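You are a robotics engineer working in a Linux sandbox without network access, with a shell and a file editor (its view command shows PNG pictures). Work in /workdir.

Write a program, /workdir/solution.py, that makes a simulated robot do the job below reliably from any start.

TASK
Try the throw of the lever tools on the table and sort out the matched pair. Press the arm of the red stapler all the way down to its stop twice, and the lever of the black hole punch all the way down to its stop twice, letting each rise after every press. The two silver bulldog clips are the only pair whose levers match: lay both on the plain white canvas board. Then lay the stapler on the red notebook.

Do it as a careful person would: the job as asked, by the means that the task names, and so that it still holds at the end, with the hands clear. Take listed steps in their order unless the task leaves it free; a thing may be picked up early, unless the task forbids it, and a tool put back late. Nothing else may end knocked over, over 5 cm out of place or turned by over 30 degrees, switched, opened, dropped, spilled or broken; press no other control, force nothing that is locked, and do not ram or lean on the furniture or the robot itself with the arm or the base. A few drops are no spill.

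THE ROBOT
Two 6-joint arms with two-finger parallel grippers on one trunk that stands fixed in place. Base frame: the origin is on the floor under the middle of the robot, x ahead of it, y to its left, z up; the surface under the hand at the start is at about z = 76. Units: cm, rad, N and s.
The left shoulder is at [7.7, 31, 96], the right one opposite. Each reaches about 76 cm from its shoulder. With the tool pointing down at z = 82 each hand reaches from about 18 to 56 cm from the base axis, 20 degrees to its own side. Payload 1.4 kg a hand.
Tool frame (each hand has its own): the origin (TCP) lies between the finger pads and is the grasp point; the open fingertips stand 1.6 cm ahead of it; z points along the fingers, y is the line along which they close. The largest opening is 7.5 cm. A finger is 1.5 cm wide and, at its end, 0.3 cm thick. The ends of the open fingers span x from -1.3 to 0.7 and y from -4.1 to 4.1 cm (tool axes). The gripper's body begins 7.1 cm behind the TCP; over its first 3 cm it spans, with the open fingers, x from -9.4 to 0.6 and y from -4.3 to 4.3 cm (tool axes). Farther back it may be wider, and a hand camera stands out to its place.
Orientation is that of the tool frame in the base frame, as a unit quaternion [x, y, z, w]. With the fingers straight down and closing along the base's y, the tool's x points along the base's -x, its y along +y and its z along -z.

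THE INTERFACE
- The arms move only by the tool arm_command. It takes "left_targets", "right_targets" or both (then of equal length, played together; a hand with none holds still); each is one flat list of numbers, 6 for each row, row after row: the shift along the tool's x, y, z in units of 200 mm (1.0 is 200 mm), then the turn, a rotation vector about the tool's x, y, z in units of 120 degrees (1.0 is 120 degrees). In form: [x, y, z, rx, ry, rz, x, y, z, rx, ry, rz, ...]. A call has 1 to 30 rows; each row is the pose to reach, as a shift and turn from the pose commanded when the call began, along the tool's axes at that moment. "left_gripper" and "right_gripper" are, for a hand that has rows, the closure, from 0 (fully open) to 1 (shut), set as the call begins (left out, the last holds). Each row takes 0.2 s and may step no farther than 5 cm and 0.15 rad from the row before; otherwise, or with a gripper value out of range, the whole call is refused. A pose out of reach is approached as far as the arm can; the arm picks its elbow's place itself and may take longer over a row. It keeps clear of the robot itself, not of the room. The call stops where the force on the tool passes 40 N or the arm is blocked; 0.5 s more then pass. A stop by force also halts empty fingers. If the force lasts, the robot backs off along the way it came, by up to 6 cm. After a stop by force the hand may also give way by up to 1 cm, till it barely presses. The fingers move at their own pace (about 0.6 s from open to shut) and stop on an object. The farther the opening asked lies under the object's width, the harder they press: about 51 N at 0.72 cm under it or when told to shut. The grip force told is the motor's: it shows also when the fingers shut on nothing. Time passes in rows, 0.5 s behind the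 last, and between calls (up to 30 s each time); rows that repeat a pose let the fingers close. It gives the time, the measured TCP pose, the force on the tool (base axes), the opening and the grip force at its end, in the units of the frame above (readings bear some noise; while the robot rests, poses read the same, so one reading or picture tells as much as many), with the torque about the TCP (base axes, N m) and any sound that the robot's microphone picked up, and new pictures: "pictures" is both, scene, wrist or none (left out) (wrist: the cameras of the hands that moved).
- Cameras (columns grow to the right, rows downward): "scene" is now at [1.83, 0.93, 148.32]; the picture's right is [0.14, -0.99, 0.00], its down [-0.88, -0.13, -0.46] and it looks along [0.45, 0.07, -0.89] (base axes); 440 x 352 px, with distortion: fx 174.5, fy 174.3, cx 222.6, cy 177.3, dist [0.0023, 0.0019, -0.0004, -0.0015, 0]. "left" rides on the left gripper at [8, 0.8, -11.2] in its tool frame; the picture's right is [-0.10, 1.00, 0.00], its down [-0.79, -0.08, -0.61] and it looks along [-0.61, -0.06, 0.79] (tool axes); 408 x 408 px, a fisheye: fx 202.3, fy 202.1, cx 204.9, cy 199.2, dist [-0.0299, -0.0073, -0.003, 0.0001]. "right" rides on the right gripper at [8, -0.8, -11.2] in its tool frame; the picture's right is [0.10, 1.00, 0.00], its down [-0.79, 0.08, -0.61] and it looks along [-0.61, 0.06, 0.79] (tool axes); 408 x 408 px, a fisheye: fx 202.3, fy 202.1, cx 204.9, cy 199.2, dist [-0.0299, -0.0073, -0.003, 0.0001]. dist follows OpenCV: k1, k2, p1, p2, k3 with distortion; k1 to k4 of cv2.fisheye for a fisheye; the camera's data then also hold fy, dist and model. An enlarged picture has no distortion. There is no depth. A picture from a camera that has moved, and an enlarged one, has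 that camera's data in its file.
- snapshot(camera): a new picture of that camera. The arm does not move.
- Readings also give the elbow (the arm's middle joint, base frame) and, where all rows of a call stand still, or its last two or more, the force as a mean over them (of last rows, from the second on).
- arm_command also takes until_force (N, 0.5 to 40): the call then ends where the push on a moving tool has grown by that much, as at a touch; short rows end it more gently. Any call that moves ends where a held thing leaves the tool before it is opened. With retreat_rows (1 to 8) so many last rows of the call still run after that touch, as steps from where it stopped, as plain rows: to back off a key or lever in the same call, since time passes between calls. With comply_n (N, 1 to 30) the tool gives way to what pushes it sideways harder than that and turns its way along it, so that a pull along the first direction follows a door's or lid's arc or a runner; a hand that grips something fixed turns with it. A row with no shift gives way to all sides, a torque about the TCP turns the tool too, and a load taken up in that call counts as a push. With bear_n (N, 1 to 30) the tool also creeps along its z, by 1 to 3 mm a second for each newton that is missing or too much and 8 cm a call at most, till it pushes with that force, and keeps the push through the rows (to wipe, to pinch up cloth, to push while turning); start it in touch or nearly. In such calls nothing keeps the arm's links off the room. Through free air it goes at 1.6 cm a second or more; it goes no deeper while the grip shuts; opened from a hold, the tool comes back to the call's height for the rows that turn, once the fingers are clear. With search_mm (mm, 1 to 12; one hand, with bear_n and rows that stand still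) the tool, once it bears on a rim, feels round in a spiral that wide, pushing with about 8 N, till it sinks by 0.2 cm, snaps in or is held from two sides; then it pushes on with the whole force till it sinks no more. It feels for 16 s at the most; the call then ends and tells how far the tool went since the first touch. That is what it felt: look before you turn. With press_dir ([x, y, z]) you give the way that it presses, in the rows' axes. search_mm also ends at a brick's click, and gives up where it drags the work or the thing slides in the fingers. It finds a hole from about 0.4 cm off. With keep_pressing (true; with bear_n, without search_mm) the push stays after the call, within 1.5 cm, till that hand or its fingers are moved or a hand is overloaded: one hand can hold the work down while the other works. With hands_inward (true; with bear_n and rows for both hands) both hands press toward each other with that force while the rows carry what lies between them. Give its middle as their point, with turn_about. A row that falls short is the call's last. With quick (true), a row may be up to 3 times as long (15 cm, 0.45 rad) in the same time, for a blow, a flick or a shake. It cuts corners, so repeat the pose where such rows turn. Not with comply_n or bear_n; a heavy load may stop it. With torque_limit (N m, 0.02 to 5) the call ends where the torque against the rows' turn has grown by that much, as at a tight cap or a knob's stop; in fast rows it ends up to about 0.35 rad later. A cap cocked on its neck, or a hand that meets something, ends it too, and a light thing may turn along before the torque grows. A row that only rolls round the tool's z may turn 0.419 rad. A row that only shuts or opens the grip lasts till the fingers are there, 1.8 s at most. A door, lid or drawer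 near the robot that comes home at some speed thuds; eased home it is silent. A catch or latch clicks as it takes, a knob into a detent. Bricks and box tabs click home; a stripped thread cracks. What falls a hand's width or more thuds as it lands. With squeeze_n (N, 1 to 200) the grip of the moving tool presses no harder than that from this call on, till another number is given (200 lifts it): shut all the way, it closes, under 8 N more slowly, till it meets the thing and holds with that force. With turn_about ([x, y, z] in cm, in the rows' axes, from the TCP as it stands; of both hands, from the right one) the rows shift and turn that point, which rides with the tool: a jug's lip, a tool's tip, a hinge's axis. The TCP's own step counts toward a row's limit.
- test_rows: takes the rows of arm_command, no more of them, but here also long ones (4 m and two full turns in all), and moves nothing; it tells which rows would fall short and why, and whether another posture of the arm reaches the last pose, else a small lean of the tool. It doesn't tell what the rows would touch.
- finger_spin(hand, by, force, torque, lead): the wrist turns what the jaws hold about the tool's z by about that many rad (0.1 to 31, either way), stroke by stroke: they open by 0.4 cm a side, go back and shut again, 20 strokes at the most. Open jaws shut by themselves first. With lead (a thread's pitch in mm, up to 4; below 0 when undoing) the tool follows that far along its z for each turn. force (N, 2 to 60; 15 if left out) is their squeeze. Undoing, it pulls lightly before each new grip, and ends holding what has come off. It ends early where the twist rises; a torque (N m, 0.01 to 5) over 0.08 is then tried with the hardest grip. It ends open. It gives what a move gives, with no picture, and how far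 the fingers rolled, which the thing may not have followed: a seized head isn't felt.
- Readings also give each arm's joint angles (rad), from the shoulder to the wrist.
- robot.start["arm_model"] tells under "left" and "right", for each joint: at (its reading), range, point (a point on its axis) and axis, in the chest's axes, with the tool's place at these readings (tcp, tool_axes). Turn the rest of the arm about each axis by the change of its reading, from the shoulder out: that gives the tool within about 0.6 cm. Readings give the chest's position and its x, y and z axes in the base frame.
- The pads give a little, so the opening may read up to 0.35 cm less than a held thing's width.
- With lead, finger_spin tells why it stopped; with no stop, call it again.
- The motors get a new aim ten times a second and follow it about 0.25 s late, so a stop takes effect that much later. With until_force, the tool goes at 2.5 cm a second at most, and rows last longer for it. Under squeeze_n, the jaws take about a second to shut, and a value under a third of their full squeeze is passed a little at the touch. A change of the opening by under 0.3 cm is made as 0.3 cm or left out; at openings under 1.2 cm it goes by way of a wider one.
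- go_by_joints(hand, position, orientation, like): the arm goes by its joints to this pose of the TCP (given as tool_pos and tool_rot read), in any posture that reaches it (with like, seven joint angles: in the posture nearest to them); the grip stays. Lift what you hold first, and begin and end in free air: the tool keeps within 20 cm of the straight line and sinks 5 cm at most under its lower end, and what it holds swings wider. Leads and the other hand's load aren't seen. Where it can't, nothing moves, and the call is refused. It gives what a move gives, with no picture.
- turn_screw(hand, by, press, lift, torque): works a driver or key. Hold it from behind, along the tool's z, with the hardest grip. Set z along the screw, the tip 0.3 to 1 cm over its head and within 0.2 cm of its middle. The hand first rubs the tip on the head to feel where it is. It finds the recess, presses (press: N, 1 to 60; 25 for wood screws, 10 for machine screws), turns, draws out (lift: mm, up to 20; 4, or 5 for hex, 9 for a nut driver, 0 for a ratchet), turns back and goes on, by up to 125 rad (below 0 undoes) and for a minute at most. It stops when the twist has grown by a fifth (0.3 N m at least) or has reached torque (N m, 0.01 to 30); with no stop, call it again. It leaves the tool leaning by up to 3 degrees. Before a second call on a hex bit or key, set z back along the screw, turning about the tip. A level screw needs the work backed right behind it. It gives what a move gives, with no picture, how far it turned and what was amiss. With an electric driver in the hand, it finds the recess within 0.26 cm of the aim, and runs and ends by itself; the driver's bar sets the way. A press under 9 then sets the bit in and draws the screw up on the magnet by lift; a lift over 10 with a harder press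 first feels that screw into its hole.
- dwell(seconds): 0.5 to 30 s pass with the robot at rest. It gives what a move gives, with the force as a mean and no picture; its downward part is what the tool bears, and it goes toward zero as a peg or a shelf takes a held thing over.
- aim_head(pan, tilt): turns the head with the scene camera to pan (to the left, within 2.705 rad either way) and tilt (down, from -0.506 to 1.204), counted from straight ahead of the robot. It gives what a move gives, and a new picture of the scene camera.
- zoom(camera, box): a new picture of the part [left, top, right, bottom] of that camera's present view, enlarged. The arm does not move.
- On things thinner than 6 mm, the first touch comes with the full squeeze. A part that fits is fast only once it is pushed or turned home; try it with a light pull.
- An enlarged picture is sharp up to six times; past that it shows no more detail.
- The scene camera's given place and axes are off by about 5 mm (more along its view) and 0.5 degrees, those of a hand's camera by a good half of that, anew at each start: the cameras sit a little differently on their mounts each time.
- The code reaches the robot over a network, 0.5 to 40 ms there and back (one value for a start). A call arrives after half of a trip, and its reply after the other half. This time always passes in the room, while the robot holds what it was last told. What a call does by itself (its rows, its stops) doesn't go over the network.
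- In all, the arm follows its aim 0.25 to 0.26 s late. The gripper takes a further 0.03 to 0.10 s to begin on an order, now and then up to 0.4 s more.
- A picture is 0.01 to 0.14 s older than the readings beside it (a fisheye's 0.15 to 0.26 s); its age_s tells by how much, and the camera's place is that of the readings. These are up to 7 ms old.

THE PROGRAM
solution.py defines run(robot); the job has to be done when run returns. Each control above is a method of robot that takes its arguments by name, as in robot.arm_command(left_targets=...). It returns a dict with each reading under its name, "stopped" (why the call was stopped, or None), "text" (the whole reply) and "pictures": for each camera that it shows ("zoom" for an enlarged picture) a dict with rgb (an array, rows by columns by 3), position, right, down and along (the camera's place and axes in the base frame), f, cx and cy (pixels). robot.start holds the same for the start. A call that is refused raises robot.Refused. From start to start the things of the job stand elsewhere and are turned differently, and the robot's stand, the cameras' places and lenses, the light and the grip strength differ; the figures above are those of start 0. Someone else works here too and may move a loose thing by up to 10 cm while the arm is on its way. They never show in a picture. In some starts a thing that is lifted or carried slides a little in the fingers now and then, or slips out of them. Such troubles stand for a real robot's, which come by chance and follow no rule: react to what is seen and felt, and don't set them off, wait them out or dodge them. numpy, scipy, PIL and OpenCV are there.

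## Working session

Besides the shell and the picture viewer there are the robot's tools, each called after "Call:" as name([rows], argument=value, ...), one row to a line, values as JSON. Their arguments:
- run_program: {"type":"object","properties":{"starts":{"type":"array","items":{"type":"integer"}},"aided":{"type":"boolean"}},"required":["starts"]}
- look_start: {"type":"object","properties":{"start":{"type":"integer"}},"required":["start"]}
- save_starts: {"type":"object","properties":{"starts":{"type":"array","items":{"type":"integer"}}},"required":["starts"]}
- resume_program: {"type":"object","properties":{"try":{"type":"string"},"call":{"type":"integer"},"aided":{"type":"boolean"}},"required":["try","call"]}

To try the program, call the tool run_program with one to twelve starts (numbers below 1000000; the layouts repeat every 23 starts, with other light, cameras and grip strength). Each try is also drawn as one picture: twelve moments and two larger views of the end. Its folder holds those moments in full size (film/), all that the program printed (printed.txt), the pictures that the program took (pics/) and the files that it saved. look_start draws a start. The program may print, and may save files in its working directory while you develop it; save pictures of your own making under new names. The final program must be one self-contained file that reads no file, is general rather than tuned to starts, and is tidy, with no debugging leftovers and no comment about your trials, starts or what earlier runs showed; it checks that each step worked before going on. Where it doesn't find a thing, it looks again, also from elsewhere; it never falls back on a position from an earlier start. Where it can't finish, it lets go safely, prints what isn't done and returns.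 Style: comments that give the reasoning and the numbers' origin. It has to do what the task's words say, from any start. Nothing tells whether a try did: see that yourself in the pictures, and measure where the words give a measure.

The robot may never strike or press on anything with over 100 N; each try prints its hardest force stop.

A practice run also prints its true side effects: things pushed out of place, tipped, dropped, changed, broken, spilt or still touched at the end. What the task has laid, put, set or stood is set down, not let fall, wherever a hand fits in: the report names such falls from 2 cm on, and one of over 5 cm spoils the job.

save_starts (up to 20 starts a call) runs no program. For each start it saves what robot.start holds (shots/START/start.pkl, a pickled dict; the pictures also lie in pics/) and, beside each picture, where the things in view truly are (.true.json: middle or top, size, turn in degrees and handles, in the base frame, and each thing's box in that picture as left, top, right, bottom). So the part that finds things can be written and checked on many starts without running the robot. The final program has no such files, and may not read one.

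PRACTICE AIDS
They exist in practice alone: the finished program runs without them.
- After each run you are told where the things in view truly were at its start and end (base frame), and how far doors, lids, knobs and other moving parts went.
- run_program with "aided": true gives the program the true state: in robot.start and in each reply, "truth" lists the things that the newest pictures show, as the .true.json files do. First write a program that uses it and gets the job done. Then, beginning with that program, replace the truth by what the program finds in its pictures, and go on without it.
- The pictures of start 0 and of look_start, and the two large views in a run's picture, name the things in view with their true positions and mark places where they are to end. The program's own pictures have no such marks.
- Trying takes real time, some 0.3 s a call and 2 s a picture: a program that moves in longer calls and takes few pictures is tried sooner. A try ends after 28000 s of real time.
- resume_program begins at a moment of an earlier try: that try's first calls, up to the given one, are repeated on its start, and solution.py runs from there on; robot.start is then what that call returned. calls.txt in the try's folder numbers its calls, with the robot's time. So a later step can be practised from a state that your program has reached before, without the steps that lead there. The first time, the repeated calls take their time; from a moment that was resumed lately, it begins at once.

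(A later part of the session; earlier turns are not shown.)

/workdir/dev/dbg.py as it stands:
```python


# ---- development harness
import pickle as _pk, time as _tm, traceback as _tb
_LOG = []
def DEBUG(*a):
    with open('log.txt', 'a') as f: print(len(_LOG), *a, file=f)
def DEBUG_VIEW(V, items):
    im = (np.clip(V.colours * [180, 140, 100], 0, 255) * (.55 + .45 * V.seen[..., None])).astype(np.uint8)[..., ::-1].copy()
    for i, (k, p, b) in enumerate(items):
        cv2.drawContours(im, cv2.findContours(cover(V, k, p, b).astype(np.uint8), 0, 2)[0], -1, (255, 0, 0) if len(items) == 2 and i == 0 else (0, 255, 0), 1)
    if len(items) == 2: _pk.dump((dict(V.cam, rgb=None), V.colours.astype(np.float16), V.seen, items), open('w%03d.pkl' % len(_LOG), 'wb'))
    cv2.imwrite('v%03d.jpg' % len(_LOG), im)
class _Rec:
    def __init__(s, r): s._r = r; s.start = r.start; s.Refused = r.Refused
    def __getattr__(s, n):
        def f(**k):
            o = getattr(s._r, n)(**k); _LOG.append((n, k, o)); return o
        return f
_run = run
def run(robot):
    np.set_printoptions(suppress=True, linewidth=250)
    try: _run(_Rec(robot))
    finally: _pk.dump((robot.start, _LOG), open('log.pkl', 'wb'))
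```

```bash
cd /workdir && cat src/5_plan.py
```

```text
# ---------------------------------------------------------------- planning

# The hand travels with its lowest point 3 cm over the tallest thing, the punch.
TRAVEL = TABLE + 12.5
# From this far over a grasp or a lever, the hand camera measures where the thing lies.
HOVER = 4.5
# The tool's point that goes to a lever: the middle of the shut fingertips.
FINGERTIP = np.array([-0.3, 0, 1.6])

# Where a lever is pressed (the thing's own x), its height there at rest and at its stop
# (9 and 16 degrees about hinges 11 and 6.5 cm away), and the push to be reached. The
# springs alone take 6 and 14 N.
LEVERS = {"stapler": (-4.8, 5.65, 3.95, 14.0), "hole punch": (-3.4, 7.1, 4.9, 23.0)}

# How things are held. point: on the thing; depth: how far behind the fingertips that sits;
# width: of the thing there; flips: the hand's turns against the thing; shifts: along the thing.
# heights: to carry it at. At the lowest, a thing that slides down in the fingers still clears the
# board or notebook, and the fingertips pass over the 3.5 cm handle of a clip that has slipped
# out. Higher than 5 cm is a last resort, since the thing might fall from there.
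HOLDS = [
    # A clip by its two ends, which leaves its lever alone.
    dict(kind="clip", point=(0.8, 0, 1.1), depth=0.6, width=5.1, flips=(0, np.pi), shifts=(0, 0.8, -0.6),
         tilts=(0, -0.2, 0.15, 0.3, 0.45, 0.6), heights=(4.0, 4.6, 7.0, 9.5)),
    # Where there is no room for that, from lip to barrel beside the handles. The sloping jaw
    # is a wedge, so this grip only serves to slide the clip over the table to a better place.
    *(dict(kind="clip", point=(0.75, 1.6 * side, 1.0), depth=0.6, width=2.4, flips=(side * np.pi / 2,),
           shifts=(0,), tilts=(0, -0.2, 0.3, 0.6), heights=(0,)) for side in (1, -1)),
    # The stapler by the sides of its arm: so the camera has room when the hand tilts to reach far.
    dict(kind="stapler", point=(0.5, 0, 4.0), depth=1.6, width=3.6, flips=(0, np.pi), shifts=(0, -1.5, 1.5, -3, 3),
         tilts=(0, 0.3, 0.5, 0.62, 0.72, 0.8, 0.87), heights=(4.0, 4.6, 7.0, 9.5)),
]
# The squeeze for sliding a clip: many times its weight, but too little to flick it away.
GENTLE_SQUEEZE = 5
# To let go, the fingers open by this much.
RELEASE = 1.6
# Fingers that are closer than this hold nothing.
EMPTY = 0.4


class Obstacles:
    """The distance to the nearest thing on the table, on a grid of half a cm."""

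    def __init__(self, table, things, without=None):
        heights = np.zeros(MAP_SIZE, np.float32)
        known = np.zeros(MAP_SIZE, bool)
        for kind, poses in things.items():
            for pose in poses:
                base = 0.0 if kind in TARGETS else support(things, pose)
                known |= cover(table, kind, pose, base)
                for _, corners in SHAPES[kind] if pose is not without and kind != "board" else ():
                    part = np.zeros(MAP_SIZE, np.float32)
                    paint(part, project(table.cam, placed(corners * (1, 1, 0), pose)), base + corners[:, 2].max())
                    heights = np.maximum(heights, part)
        # Any other sizeable red or dark patch may be a paint tube or the like, 3 cm high.
        other = (np.maximum(table.colour["red"], table.colour["dark"]) > 0.5) & shrink(table.seen, 6) & ~grow(known, 6)
        self.things = self.distances(heights)
        self.clutter = self.distances(3.0 * grow(shrink(other, 6), 6))

    @staticmethod
    def distances(heights):
        filled = heights[::3, ::3, None] > np.arange(0.25, 14, 0.5)
        if not filled.any():
            return np.full(filled.shape, 20.0)
        return ndimage.distance_transform_edt(~filled, 0.5) - 0.25

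    def clearance(self, points):
        """The least distance of points (..., n, 3) from anything. Clutter is only a guess, so
        it never counts as a certain collision."""
        cell = np.rint(np.stack([MAP_X[1] - points[..., 0], MAP_Y[1] - points[..., 1],
                                 points[..., 2] - TABLE - 0.25], -1) * 2).astype(int)
        cell = tuple(np.moveaxis(np.clip(cell, 0, np.array(self.things.shape) - 1), -1, 0))
        return np.minimum(self.things[cell], np.maximum(self.clutter[cell], 0.6)).min(-1)

    def room(self, pose, points):
        """The clearance of the hand at these poses; its camera has to clear the table too."""
        camera = carried(HAND_CAMERA, pose)[..., 2].min(-1) - TABLE
        return np.minimum(self.clearance(carried(points, pose)), camera)


def strain(margin):
    """The cost of a joint margin: none from 0.3 rad on, forbidding under 0.04."""
    return np.where(margin < 0.04, np.inf, 4 * ramp(margin, 0.3, 0.04) ** 2)


def crowding(room):
    """The cost of a clearance: none from 2 cm on, forbidding under 0.3."""
    return np.where(room < 0.3, np.inf, 6 * ramp(room, 2.0, 0.3) ** 2)


def approach(pose):
    """The way down to a pose: at travel height, and at the hover."""
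    hover = raised(pose, HOVER, 0.4)
    return raised(hover, np.maximum(TRAVEL - hover[..., 2], 0.5), 0.4), hover


def hand_pose(arm, point, pad, yaw, tilt):
    """The poses at which the tool's point pad is at point."""
    pose = np.stack(np.broadcast_arrays(*np.moveaxis(point, -1, 0), yaw, tilt), -1).astype(float)
    pose[..., :3] -= tool_axes(pose) @ np.asarray(pad, float)
    return arm.unwound(pose)


def reach_cost(arm, pose, hand):
    return strain(np.min([arm.margin(p, hand) for p in (pose, *approach(pose))], 0))


def press_pose(arm, kind, thing, turned, tilt):
    """The shut fingertips just touching the lever; tilted, they touch with their rear corner."""
    x, height = LEVERS[kind][:2]
    return hand_pose(arm, placed((x, 0, height), thing) + np.multiply.outer(np.sin(tilt), UP),
                     FINGERTIP, thing[2] + turned, tilt)


def wariness(failures, arm, turned, tilt):
    """The cost of ways (the arm, the hand's turn against the thing, its tilt) that are like
    ones that have failed."""
    return sum(0.4 + (np.cos(turned - old_turned) > 0.9) * (0.6 + 1.5 * (np.abs(tilt - old_tilt) < 0.1))
               for old_arm, old_turned, old_tilt in failures if old_arm is arm)


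def plan_press(arms, kind, thing, obstacles, failures):
    """Returns the arm, and the hand's turn against the thing and its tilt."""
    turned, tilt = np.mgrid[0:2 * np.pi:np.pi / 12, 0:0.7:0.13].reshape(2, -1)
    options = []
    for arm in arms:
        pose = press_pose(arm, kind, thing, turned, tilt)
        # Upright is best; so is the fingertips' 2 cm edge lying across the lever.
        cost = (reach_cost(arm, pose, hand_points(0)) + crowding(obstacles.room(raised(pose, -2.5), hand_points(0)))
                + 5 * tilt + 0.7 * np.abs(np.cos(turned)) + wariness(failures, arm, turned, tilt)
                + 0.02 * np.hypot(*(thing - arm.root)[:2]))
        options += zip(cost, [arm] * len(cost), turned, tilt)
    for cost, arm, turned, tilt in sorted(options, key=lambda option: option[0])[:60]:
        pose = press_pose(arm, kind, thing, turned, tilt)
        # At the stop the command lies up to 7 cm under the point of first touch.
        if np.isfinite(cost) and arm.reaches(0, *approach(pose), raised(pose, -7)):
            return arm, turned, tilt
    raise Setback(f"no hand reaches the {kind}")


class Grasp:
    """One way to hold a thing: with which arm, which way round, where and how tilted."""

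    def __init__(self, arm, hold, flip, shift, tilt):
        self.arm, self.flip, self.tilt = arm, flip, tilt
        self.kind, self.width, self.heights = hold["kind"], hold["width"], hold["heights"]
        self.slides = max(self.heights) == 0
        self.cost = 2 * self.slides + 2 * tilt ** 2 + (0.5 if self.kind == "stapler" else 1.2) * abs(shift)
        self.pad = FINGERTIP - hold["depth"] * UP
        # Closer to its hinge, the stapler's arm is lower.
        self.point = np.array(hold["point"]) + shift * np.array([1, 0, -0.12])
        if self.kind == "clip":
            # Tilted, the fingertips' lower corner is to come no lower, or it would drag the board.
            self.point[2] = hold["point"][2] + hold["depth"] * (np.cos(tilt) - 1) + abs(np.sin(tilt))
        pose = self.pose(np.zeros(3), 0.0)
        self.parts = [(corners + TABLE * UP - pose[:3]) @ tool_axes(pose) for _, corners in SHAPES[self.kind]]
        # The corners of the parts, and points between them, stand for the thing in collisions.
        self.points = np.concatenate([share * part + (1 - share) * np.roll(part, 2, 0)
                                      for part in self.parts for share in (1, 0.67, 0.33)])

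    def pose(self, thing, base):
        """The hand's poses for a thing at poses (..., 3) on a surface base over the table."""
        point = spin(self.point, thing[..., 2]) + np.stack(np.broadcast_arrays(
            thing[..., 0], thing[..., 1], TABLE + base), -1)
        return hand_pose(self.arm, point, self.pad, thing[..., 2] + self.flip, self.tilt)

    def pick_cost(self, pose, obstacles):
        """The cost of taking the thing at these poses of the hand, and the opening to come with.
        Wide open, the fingers forgive most; where room is scarce they come narrower."""
        openings = np.minimum(self.width + np.array([3.9 if self.kind == "stapler" else 2.4, 1.6, 1.0]), 7.5)
        descent = np.linspace(pose, approach(pose)[1], 4)
        costs = np.array([extra + reach_cost(self.arm, pose, hand) + crowding(obstacles.room(descent, hand).min(0))
                          for extra, hand in zip((0, 0.7, 2), map(hand_points, openings))])
        return self.cost + costs.min(0), openings[costs.argmin(0)]

    def best_berths(self, spots, costs, base, obstacles):
        """The cheapest few places among spots to set the thing down, as (cost, spot)."""
        ends, hand = self.pose(spots, base), hand_points(self.width + RELEASE)
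        # The bare geometry sorts out most poses; only the best of the rest get the full check.
        angles = self.arm.solve(ends[:, :3], tool_axes(ends))[0]
        rough = costs + strain(np.minimum(angles - JOINT_LOW, JOINT_HIGH - angles).min(-1) + 0.05)
        few = np.argsort(rough)[:np.isfinite(rough).sum()]
        # The thing's own clearance is taken above the notebook that it is laid on.
        crowded = crowding(obstacles.clearance(carried(self.points, ends[few]) + 2 * UP * (base > 1)))
        order = np.argsort(rough[few] + crowded)[:150]
        few = few[order]
        total = costs[few] + crowded[order] + reach_cost(self.arm, ends[few], hand) + crowding(
            obstacles.room(ends[few], hand))
        return [(total[i], spots[few[i]]) for i in np.argsort(total)[:12:2] if np.isfinite(total[i])]


def all_grasps(arms, kind):
    return [Grasp(arm, hold, flip, shift, tilt) for hold in HOLDS if hold["kind"] == kind for arm in arms
            for flip in hold["flips"] for shift in hold["shifts"] for tilt in hold["tilts"]]


def footprint(kind, pose):
    return spin(FOOTPRINTS[kind], pose[..., None, 2]) + pose[..., None, :2]


def lies_on(kind, pose, target, target_pose):
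    """A clip has to be wholly on the board; the stapler may jut out a little at one end."""
    return inset(footprint(kind, pose), target, target_pose).min() > {"clip": -0.1, "stapler": -2.8}[kind]


def berths(kind, target, target_pose, other):
    """Poses for a thing on its target, and their costs. other: a clip that is yet to come."""
    (half_x, half_y), _ = TARGETS[target]
    local = np.mgrid[-half_x + 2:half_x - 1.9, -half_y + 2:half_y - 1.9:0.8, 0:2 * np.pi:np.pi / 12].reshape(3, -1).T
    poses = spin(local, target_pose[2]) + target_pose
    inside = inset(footprint(kind, poses), target, target_pose).min(-1)
    cost = 1.5 * (2 - np.minimum(inside, 2)) + 3 * np.maximum(0.5 - inside, 0) + 0.05 * np.hypot(*local.T[:2])
    cost[inside < {"clip": 0.5, "stapler": -2.0}[kind]] = np.inf
    if other is not None:
        # The first clip keeps to one half of the board, best the one far from the second.
        lengthwise = footprint(kind, local)[..., 1] * np.sign(local[:, 1:2])
        cost += np.where(lengthwise.min(-1) < 0.9, 20, 0) - 0.15 * np.hypot(*(poses - other).T[:2])
    return poses[np.isfinite(cost)], cost[np.isfinite(cost)] - cost.min()


def among(things, spot):
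    """Between the things of the job the table is bare; farther out there is clutter, or no table."""
    hull = cv2.convexHull(np.array([pose[:2] for poses in things.values() for pose in poses], np.float32))
    return cv2.pointPolygonTest(hull, tuple(spot[:2]), True) > -3


def plan_route(grasp, start, end, obstacles, things):
    """The cheapest level way between two hand poses: low, so that a thing that slips doesn't
    fall far, and round what is in the way. Returns the cost and the poses to pass."""
    hand = hand_points(grasp.width)
    points = np.r_[hand, grasp.points]
    across = spin(np.r_[(end - start)[:2], 0], np.pi / 2)
    across = np.r_[across / (np.linalg.norm(across) + 1e-6), 0, 0]
    level = grasp.pose(np.zeros(3), 0.0)[2]
    best = np.inf, None
    for height in grasp.heights:
        first, last = raised(start, level + height - start[2]), raised(end, level + height - end[2])
        for detour in (0, 4, -4, 8, -8, 13, -13):
            cost = 0.3 * height + 4 * (height > 5) + 0.1 * abs(detour)
            middle = grasp.arm.unwound((first + last) / 2 + detour * across)
            if cost >= best[0] or (detour and not among(things, middle)):
                continue
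            path = np.r_[np.linspace(first, middle, 16), np.linspace(middle, last, 16)]
            # A thing that is slid would push the board along.
            if grasp.slides and inset(carried(grasp.points, path)[..., :2], "board", things["board"][0]).max() > -0.7:
                continue
            cost += strain(grasp.arm.margin(path, hand).min()) + crowding(obstacles.room(path, points).min())
            if cost < best[0]:
                best = cost, (first, middle, last)
    return best


def plan_transfer(grasps, thing, spots, costs, base, obstacles, things, failures):
    """The best way to bring a thing to one of spots, on a surface of height base. Returns its
    cost and (grasp, opening, spot, route), which is None if there is no way."""
    options, floor = [], support(things, thing)
    for grasp in grasps:
        start = grasp.pose(thing, floor)
        cost, opening = grasp.pick_cost(start, obstacles)
        if np.isfinite(cost):
            cost += wariness(failures, grasp.arm, grasp.flip, grasp.tilt)
            # Little turning is preferred, and a slide is kept short and straight.
            way = grasp.pose(spots, base) - start
            effort = 0.15 * np.abs(way[:, 3]) + grasp.slides * (0.2 * np.hypot(*way.T[:2]) + 1.5 * np.abs(way[:, 3]))
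            options += [(cost + extra, grasp, opening, spot)
                        for extra, spot in grasp.best_berths(spots, costs + effort, base, obstacles)]
    plans = []
    for cost, grasp, opening, spot in sorted(options, key=lambda option: option[0])[:60]:
        if len(plans) < 8 or cost < min(plan[0] for plan in plans):
            extra, route = plan_route(grasp, grasp.pose(thing, floor), grasp.pose(spot, base), obstacles, things)
            if route:
                plans.append((cost + extra, (grasp, opening, spot, route)))
    for cost, (grasp, opening, spot, route) in sorted(plans, key=lambda plan: plan[0]):
        start, end = grasp.pose(thing, floor), grasp.pose(spot, base)
        if grasp.arm.reaches(opening, *approach(start), start, *route, raised(end, -0.5), *approach(end)[::-1]):
            DEBUG("plan", grasp.kind, cost, grasp.arm.name, grasp.width, grasp.flip, grasp.point, grasp.tilt, opening, spot.round(2), np.round(route, 1).tolist())
            return cost, (grasp, opening, spot, route)
    return np.inf, None


def stopovers(grasps, spots, costs, base, obstacles, things):
    """Poses on the bare table where a thing can be put down and taken anew, by the other hand
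    or at another tilt, and the cost of going on from each to one of spots."""
    kind = grasps[0].kind
    places = [place for place in np.mgrid[26:60:2.5, -25:26:2.5].reshape(2, -1).T if among(things, place)]
    poses = np.array([(*place, yaw) for place in places for yaw in np.arange(0, 2 * np.pi, np.pi / 6)])
    # Points all over the thing's underside have to keep 1.5 cm from everything.
    underside = np.concatenate([share * footprint(kind, poses) + (1 - share) * poses[:, None, :2]
                                for share in (1, 0.67, 0.33)], 1)
    free = obstacles.clearance(np.insert(underside, 2, TABLE + 0.3, -1)) > 1.5
    free &= (inset(underside, "board", things["board"][0]) < -1.5).all(-1)
    poses, onward = poses[free], np.full(free.sum(), np.inf)
    finishes = [(grasp.cost + cost, cost, grasp) for grasp in grasps
                for cost, _ in grasp.best_berths(spots, costs, base, obstacles)[:1]]
    for _, cost, grasp in sorted(finishes, key=lambda finish: finish[0])[:8]:
        onward = np.minimum(onward, cost + grasp.pick_cost(grasp.pose(poses, 0.0), obstacles)[0])
    return poses[np.isfinite(onward)], onward[np.isfinite(onward)]


def plan_laying(arms, kind, thing, target, other, obstacles, things, failures):
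    """The next move toward laying a thing on its target: (grasp, opening, spot, route)."""
    grasps, base = all_grasps(arms, kind), TARGETS[target][1]
    lifting = [grasp for grasp in grasps if not grasp.slides]
    spots, costs = berths(kind, target, things[target][0], other)
    cost, plan = plan_transfer(lifting, thing, spots, costs, base, obstacles, things, failures)
    # A second pick is worth it only if the direct way is impossible or very tight.
    if cost > 10:
        halfway = stopovers(lifting, spots, costs, base, obstacles, things)
        relay_cost, relay = plan_transfer(grasps, thing, *halfway, 0.0, obstacles, things, failures)
        if relay_cost + 4 < cost:
            plan = relay
    if plan is None:
        raise Setback(f"no hand can bring the {kind} to the {target}")
    return plan
```

```bash
cd /workdir && ls runs | tail -8; ls runs/033_start327; cat dev/s.py; python dev/s.py '033_*' | cut -c1-300 | head -80
```

```text
032_start317
032_start318
032_start319
032_start320
032_start321
032_start322
032_start327
033_start327
calls.txt
film
film.png
log.pkl
log.txt
pics
printed.txt
solution.py
v007.jpg
v015.jpg
v016.jpg
v023.jpg
v024.jpg
v037.jpg
v041.jpg
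v042.jpg
v061.jpg
v065.jpg
v066.jpg
v080.jpg
v084.jpg
v085.jpg
v102.jpg
v106.jpg
v107.jpg
v125.jpg
v129.jpg
v130.jpg
v143.jpg
v147.jpg
v148.jpg
v163.jpg
v167.jpg
v168.jpg
v185.jpg
v189.jpg
v190.jpg
v209.jpg
v212.jpg
v213.jpg
v218.jpg
v237.jpg
v240.jpg
v241.jpg
v250.jpg
v269.jpg
v272.jpg
v273.jpg
v302.jpg
v305.jpg
v306.jpg
v311.jpg
v333.jpg
w015.pkl
w016.pkl
w023.pkl
w024.pkl
w041.pkl
w042.pkl
w065.pkl
w066.pkl
w084.pkl
w085.pkl
w106.pkl
w107.pkl
w129.pkl
w130.pkl
w147.pkl
w148.pkl
w167.pkl
w168.pkl
w189.pkl
w190.pkl
w212.pkl
w213.pkl
w218.pkl
w240.pkl
w241.pkl
w250.pkl
w272.pkl
w273.pkl
w305.pkl
w306.pkl
w311.pkl
# compact summary of run logs
import sys,re,glob,ast,numpy as np
for d in [x for a in sys.argv[1:] for x in sorted(glob.glob('/workdir/runs/'+a))]:
    o=[];pend=[]
    for l in open(d+'/log.txt'):
        n,k,*r=l.split(' ',2); r=r[0].strip() if r else ''
        if k=='confirm':
            m=re.match(r'(.*?) (-?[\d.]+) \[(.*)\]',r); v=np.array(m[3].split(),float)
            o.append(f'{m[1][:2]}{m[2]}'+(f'({np.hypot(*v[:2]):.1f})' if np.hypot(*v[:2])>.35 else ''))
        elif k=='register' and 'None' in r: o.append('NOREG')
        elif k=='stroke': s=ast.literal_eval(r); o.append(f'P{s[-1][0]:.0f}N/{s[-1][1]:.1f}'+('t' if th else '')); th=0
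        elif k=='plan': w=r.split(); o.append(f'\n   {n}:{w[0][:2]} c{float(w[1]):.1f}{w[2][0]}'+('R' if w[3]=='2.4' else '')+' t'+re.search(r'\] (\S+)',r)[1])
        elif k=='gripped': o.append('w'+r)
        elif k=='SETBACK': o.append(f'[{n}: {r}]')
        elif k=='test_rows' and 'short' in r: o.append('short')
        elif k=='press': th=0
        elif k=='move':
            m=re.search(r' w \S+ (.*)',r)[1]
            if 'thud' in m: th=1
            if not re.match(r'None (thud)? ?\[\]',m): o.append(f'<{n}:{m[:110]}>')
    print(d.split('/')[-1],*o)
033_start327 st0.86 st0.88 P15N/1.6t st0.85 st0.88 P15N/1.6t ho0.79 ho0.75 <53:stopped in row 3 (right hand): the force on the tool passed its limit at 40 N (the readings are from after the> [54: the right arm stopped: stopped in row 3 (right hand): the force on the tool passed its limit at 40 N (th
   210:cl c1.5r t0.3 cl0.7 cl0.71 w4.97 bo0.91 
   238:cl c1.6r t0.15 cl0.66 cl0.64 w5.0 bo0.88 
   270:st c4.9l t0 st0.84 st0.85 w3.46 
   303:st c5.0r t0.87 st0.68(0.7) st0.62 w3.46 no0.77(0.4)
```

```bash
cd /workdir && cat src/1_head.py; cat dev/build.sh; ls dev; cat dev/p.py
```

```text
"""Press the stapler and the hole punch twice each, lay both bulldog clips on the
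canvas board, then lay the stapler on the notebook.

Before every step the arms go aside and the head camera makes a map of the table,
in which the things are found by their outlines. The arms' readings are off by up to
2 cm and 6 degrees, so each picture of a hand camera is matched with that map: this
tells where the hand truly is, and whether the thing still lies where it was seen.

Units are cm, rad and N, in the base frame as the head camera sees it.
A thing's pose is (x, y, yaw); a hand's pose is (x, y, z, yaw, tilt).
"""
from contextlib import suppress
from functools import lru_cache

import cv2
import numpy as np
from scipy import ndimage
from scipy.optimize import least_squares
from scipy.spatial.transform import Rotation

TABLE = 76.0
UP = np.array([0.0, 0.0, 1.0])


class Setback(Exception):
    """A step has not worked; it is begun anew after a fresh look."""


def wrap(angle):
    return (angle + np.pi) % (2 * np.pi) - np.pi


def ramp(value, low, high):
    return np.clip((value - low) / (high - low), 0, 1)


def dot(a, b):
    return (a * b).sum(-1)


def turn(rotvec):
    return Rotation.from_rotvec(rotvec).as_matrix()


def spin(points, yaw):
    """Points (..., 2 or 3) turned about the vertical."""
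    c, s = np.cos(yaw), np.sin(yaw)
    x, y = points[..., 0], points[..., 1]
    parts = [c * x - s * y, s * x + c * y, *np.moveaxis(points[..., 2:], -1, 0)]
    return np.stack(np.broadcast_arrays(*parts), -1)


def placed(points, pose):
    """A thing's own points in the base frame, the thing standing on the table."""
    return spin(np.asarray(points, float), pose[2]) + (pose[0], pose[1], TABLE)


# ---------------------------------------------------------------- shapes

def slab(profile, half_width):
    """Corners of an (x, z) profile drawn out to both sides in y."""
    return np.array([(x, s * half_width, z) for x, z in profile for s in (-1, 1)], float)


def block(x0, x1, half_width, height):
    return slab([(x0, 0), (x1, 0), (x1, height), (x0, height)], half_width)


def rounded(half_length, half_width, height):
    return np.r_[block(0.5 - half_length, half_length - 0.5, half_width, height),
                 block(-half_length, half_length, half_width - 0.5, height)]


CIRCLE = np.linspace(0, 2 * np.pi, 12, endpoint=False)


def clip_handle(x, z, slope, radius=0.85):
    along = radius * np.cos(CIRCLE)
    return np.c_[x - along * np.cos(slope), radius * np.sin(CIRCLE), z + along * np.sin(slope)]


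# Each thing as convex parts with a colour, measured from close pictures of it.
SHAPES = {
    # Hinge at +x; the red arm rises toward the nose.
    "stapler": [
        ("dark", rounded(7.4, 1.85, 0.7)),
        ("dark", block(4.0, 6.5, 1.4, 3.0)),
        ("scarlet", np.r_[slab([(7.0, 3.2), (0, 4.8), (-4, 5.0), (-6.9, 5.1)], 1.75),
                          slab([(6.75, 4.1), (0, 5.55), (-6.6, 5.7)], 1.35)])],
    # Hinge at +x; the lever rises toward -x.
    "hole punch": [
        ("dark", rounded(5.25, 5.75, 1.5)),
        ("dark", block(0, 4.2, 5.1, 3.9)),
        ("dark", np.r_[slab([(3.8, 3.85)], 4.8),
                       slab([(-0.2, 6.2), (-4.8, 7.45), (-4.8, 6.7)], 5.25)])],
    # Jaws with their lip at +x, the barrel, one handle lying and one standing up.
    "clip": [
        ("metal", slab([(2.2, 0), (0.4, 0), (1.0, 1.7)], 2.55)),
        ("metal", slab(np.c_[0.3 + 0.68 * np.cos(CIRCLE), 0.9 + 0.68 * np.sin(CIRCLE)], 2.35)),
        ("metal", clip_handle(-1.35, 0.2, 0)),
        ("metal", np.r_[slab([(0.4, 0.1)], 1.7), slab([(-1.35, 0.1)], 0.3)]),
        ("metal", clip_handle(-0.15, 2.85, 0.9)),
        ("metal", np.r_[slab([(1.0, 1.7)], 1.7), slab([(-0.15, 2.85)], 0.3)])],
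    "board": [("white", slab([(-5, 0.3), (5, 0.3)], 7.5))],
    "notebook": [("pink", slab([(-7.6, 1.4), (7.6, 1.4)], 10.5))],
}
# Half sizes and height of what things are laid on, and the outlines of those things.
TARGETS = {"board": ((5.0, 7.5), 0.3), "notebook": ((7.5, 10.4), 1.4)}
FOOTPRINTS = {"clip": np.r_[slab([(2.2, 0), (-0.4, 0)], 2.55), slab([(-2.2, 0)], 0.6)][:, :2],
              "stapler": slab([(-7.4, 0), (7.4, 0)], 1.8)[:, :2]}

# Sections of a finger in the tool's axes: z, x from, x to, thickness. The first is as
# specified; the others are measured from pictures of the hand.
FINGER = np.array([(1.6, -1.3, 0.7, 0.3), (-2.5, -3.0, 0.8, 1.2), (-6.5, -8.8, 0.8, 2.9)])
HAND_BODY = np.array([(x, y, -7.1) for x in np.linspace(-9.4, 0.6, 9) for y in np.linspace(-4.6, 4.6, 5)]
                     + [(x, y, -10.1) for x in (-9.4, 0.6) for y in (-4.6, 0, 4.6)])
# The camera is a 2.2 cm cube on a stalk; this box covers it on either hand.
HAND_CAMERA = np.array([(x, y, z) for x in (7.4, 10.4) for y in (-2, 0, 2) for z in (-10.8, -13.8)]
                       + [(x, 0, -11) for x in (2.5, 5)])
# The two edges that an open finger shows to the hand camera, measured in its pictures: the
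# one toward the other finger, and the outer one.
FINGER_EDGES = (np.array([(-1.3, 3.88, 1.3), (-1.96, 3.77, -0.3), (-3.0, 3.66, -2.8)]),
                np.array([(0.72, 4.11, 0.5), (0.74, 4.21, -0.3), (0.76, 4.39, -1.3),
                          (0.8, 4.89, -2.8), (0.8, 5.49, -4.3)]))


def finger_points(opening, side, depths, shares=(0, 1)):
    """Points on both faces of a finger; share 0 is its slanted back, 1 its edge by the camera."""
    sections = [[np.interp(-z, -FINGER[:, 0], FINGER[:, i]) for i in (1, 2, 3)] for z in depths]
    return np.array([(x0 + share * (x1 - x0), side * (opening / 2 + y), z)
                     for z, (x0, x1, thick) in zip(depths, sections) for share in shares for y in (0, thick)])


@lru_cache
def hand_points(opening):
    """Points on the hand, in the tool's axes, for keeping it clear of things. On the fingers'
    backs they are 0.6 cm apart, so that the edge of a lever can't pass between them."""
    back = np.r_[np.linspace(1.6, -2.5, 7), np.linspace(-2.85, -6.5, 12)]
    fingers = [finger_points(opening, side, depths, shares) for side in (-1, 1)
               for depths, shares in ((back, (0,)), (np.linspace(1.6, -6.5, 7), (0.5, 1)))]
    return np.concatenate([*fingers, HAND_BODY, HAND_CAMERA])


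cd /workdir; cat src/[1-6]_*.py > dev/sol.py; cat dev/sol.py dev/dbg.py > solution.py
a.png
b.png
base.py
build.sh
data.py
dbg.py
draw.py
ed.py
f.py
final.py
final_v1.py
final_v2.py
fr.py
m.py
m0.png
m1.png
mc.py
mont.py
nb.py
nb2.py
nb3.py
o1.txt
o2.txt
p.py
plot.py
pr.py
pr2.py
q.py
q2.py
q3.py
q4.py
regs.pkl
rp.py
s.py
shapes.py
sol.py
st.py
surv
t.py
t2.py
t3.py
t4.py
tab.py
tr.py
un.py
views.pkl
views9.pkl
vis.py
# offline planner test from the saved truths
import pickle,json,glob,time,sys
L=[]
def DEBUG(*a): L.append(a)
def DEBUG_VIEW(*a): pass
exec(open('/workdir/dev/sol.py').read())
np.set_printoptions(suppress=True,linewidth=200,precision=2)
Arm.reaches=lambda s,*p: True
names={'bulldog clip':'clip','spare journal':'notebook','white canvas board':'board','hole punch':'hole punch','stapler':'stapler'}
def layout(n):
    th={k:[] for k in names.values()}
    for s in (n,n+23):
      for f in glob.glob(f'/workdir/shots/{s}/pics/*.true.json'):
        for t in json.load(open(f))['things']:
            k=names.get(t['name'])
            if k:
                p=np.array([*t['centre'][:2],np.radians(t['yaw']+90*(k=='hole punch'))])
                if len(th[k])<(2 if k=='clip' else 1) and all(np.hypot(*(p-q)[:2])>3.5 for q in th[k]): th[k].append(p)
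    return th
blank=View(looking_down((2,0,148)),np.ones((*MAP_SIZE,3),np.float32),np.ones(MAP_SIZE,bool))
def trial(n,th):
    st=pickle.load(open(f'/workdir/shots/{n}/start.pkl','rb')); arms=[Arm(h,st) for h in('left','right')]
    if any(len(v)<(2 if k=='clip' else 1) for k,v in th.items()): print(n,'missing',{k:len(v) for k,v in th.items()}); 
    o=[];t0=time.time()
    for k in('stapler','hole punch'):
        if not th[k]: continue
        try: a,tu,ti=plan_press(arms,k,th[k][0],Obstacles(blank,th,th[k][0]),[]); o.append(f'{a.name[0]}{ti:.1f}')
        except Setback: o.append('FAIL')
    def tr(k,t,target,other=None):
      for _ in range(3):
        L.clear()
        try: g,op,sp,ro=plan_laying(arms,k,t,target,other,Obstacles(blank,th,t),th,[])
        except Setback: o.append('| FAIL'); return
        th[k]=[sp if p is t else p for p in th[k]]
        o.append(f'| c{"/".join("%.1f"%l[2] for l in L)} {g.arm.name[0]}{"R" if g.width<3 else ""} f{g.flip:.0f} x{g.point[0]} t{g.tilt} o{op:.1f} h{ro[0][2]-g.pose(t,0)[2]:.1f} '+(f'in{inset(footprint(k,sp),target,th[target][0]).min():.1f}' if support(th,sp) else f'RELAY{sp}'))
        t=sp
        if support(th,sp): return
    if th['board']:
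        cl=sorted(th['clip'],key=lambda c:np.hypot(*(c-th['board'][0])[:2]))
        for i,c in enumerate(cl): tr('clip',c,'board',*cl[i+1:])
    if th['stapler'] and th['notebook']: tr('stapler',th['stapler'][0],'notebook')
    print(n,*o,flush=True,end=' '); print(f'{time.time()-t0:.0f}s')
if __name__=='__main__':
    for n in map(int,sys.argv[1:]): trial(n,layout(n))
```

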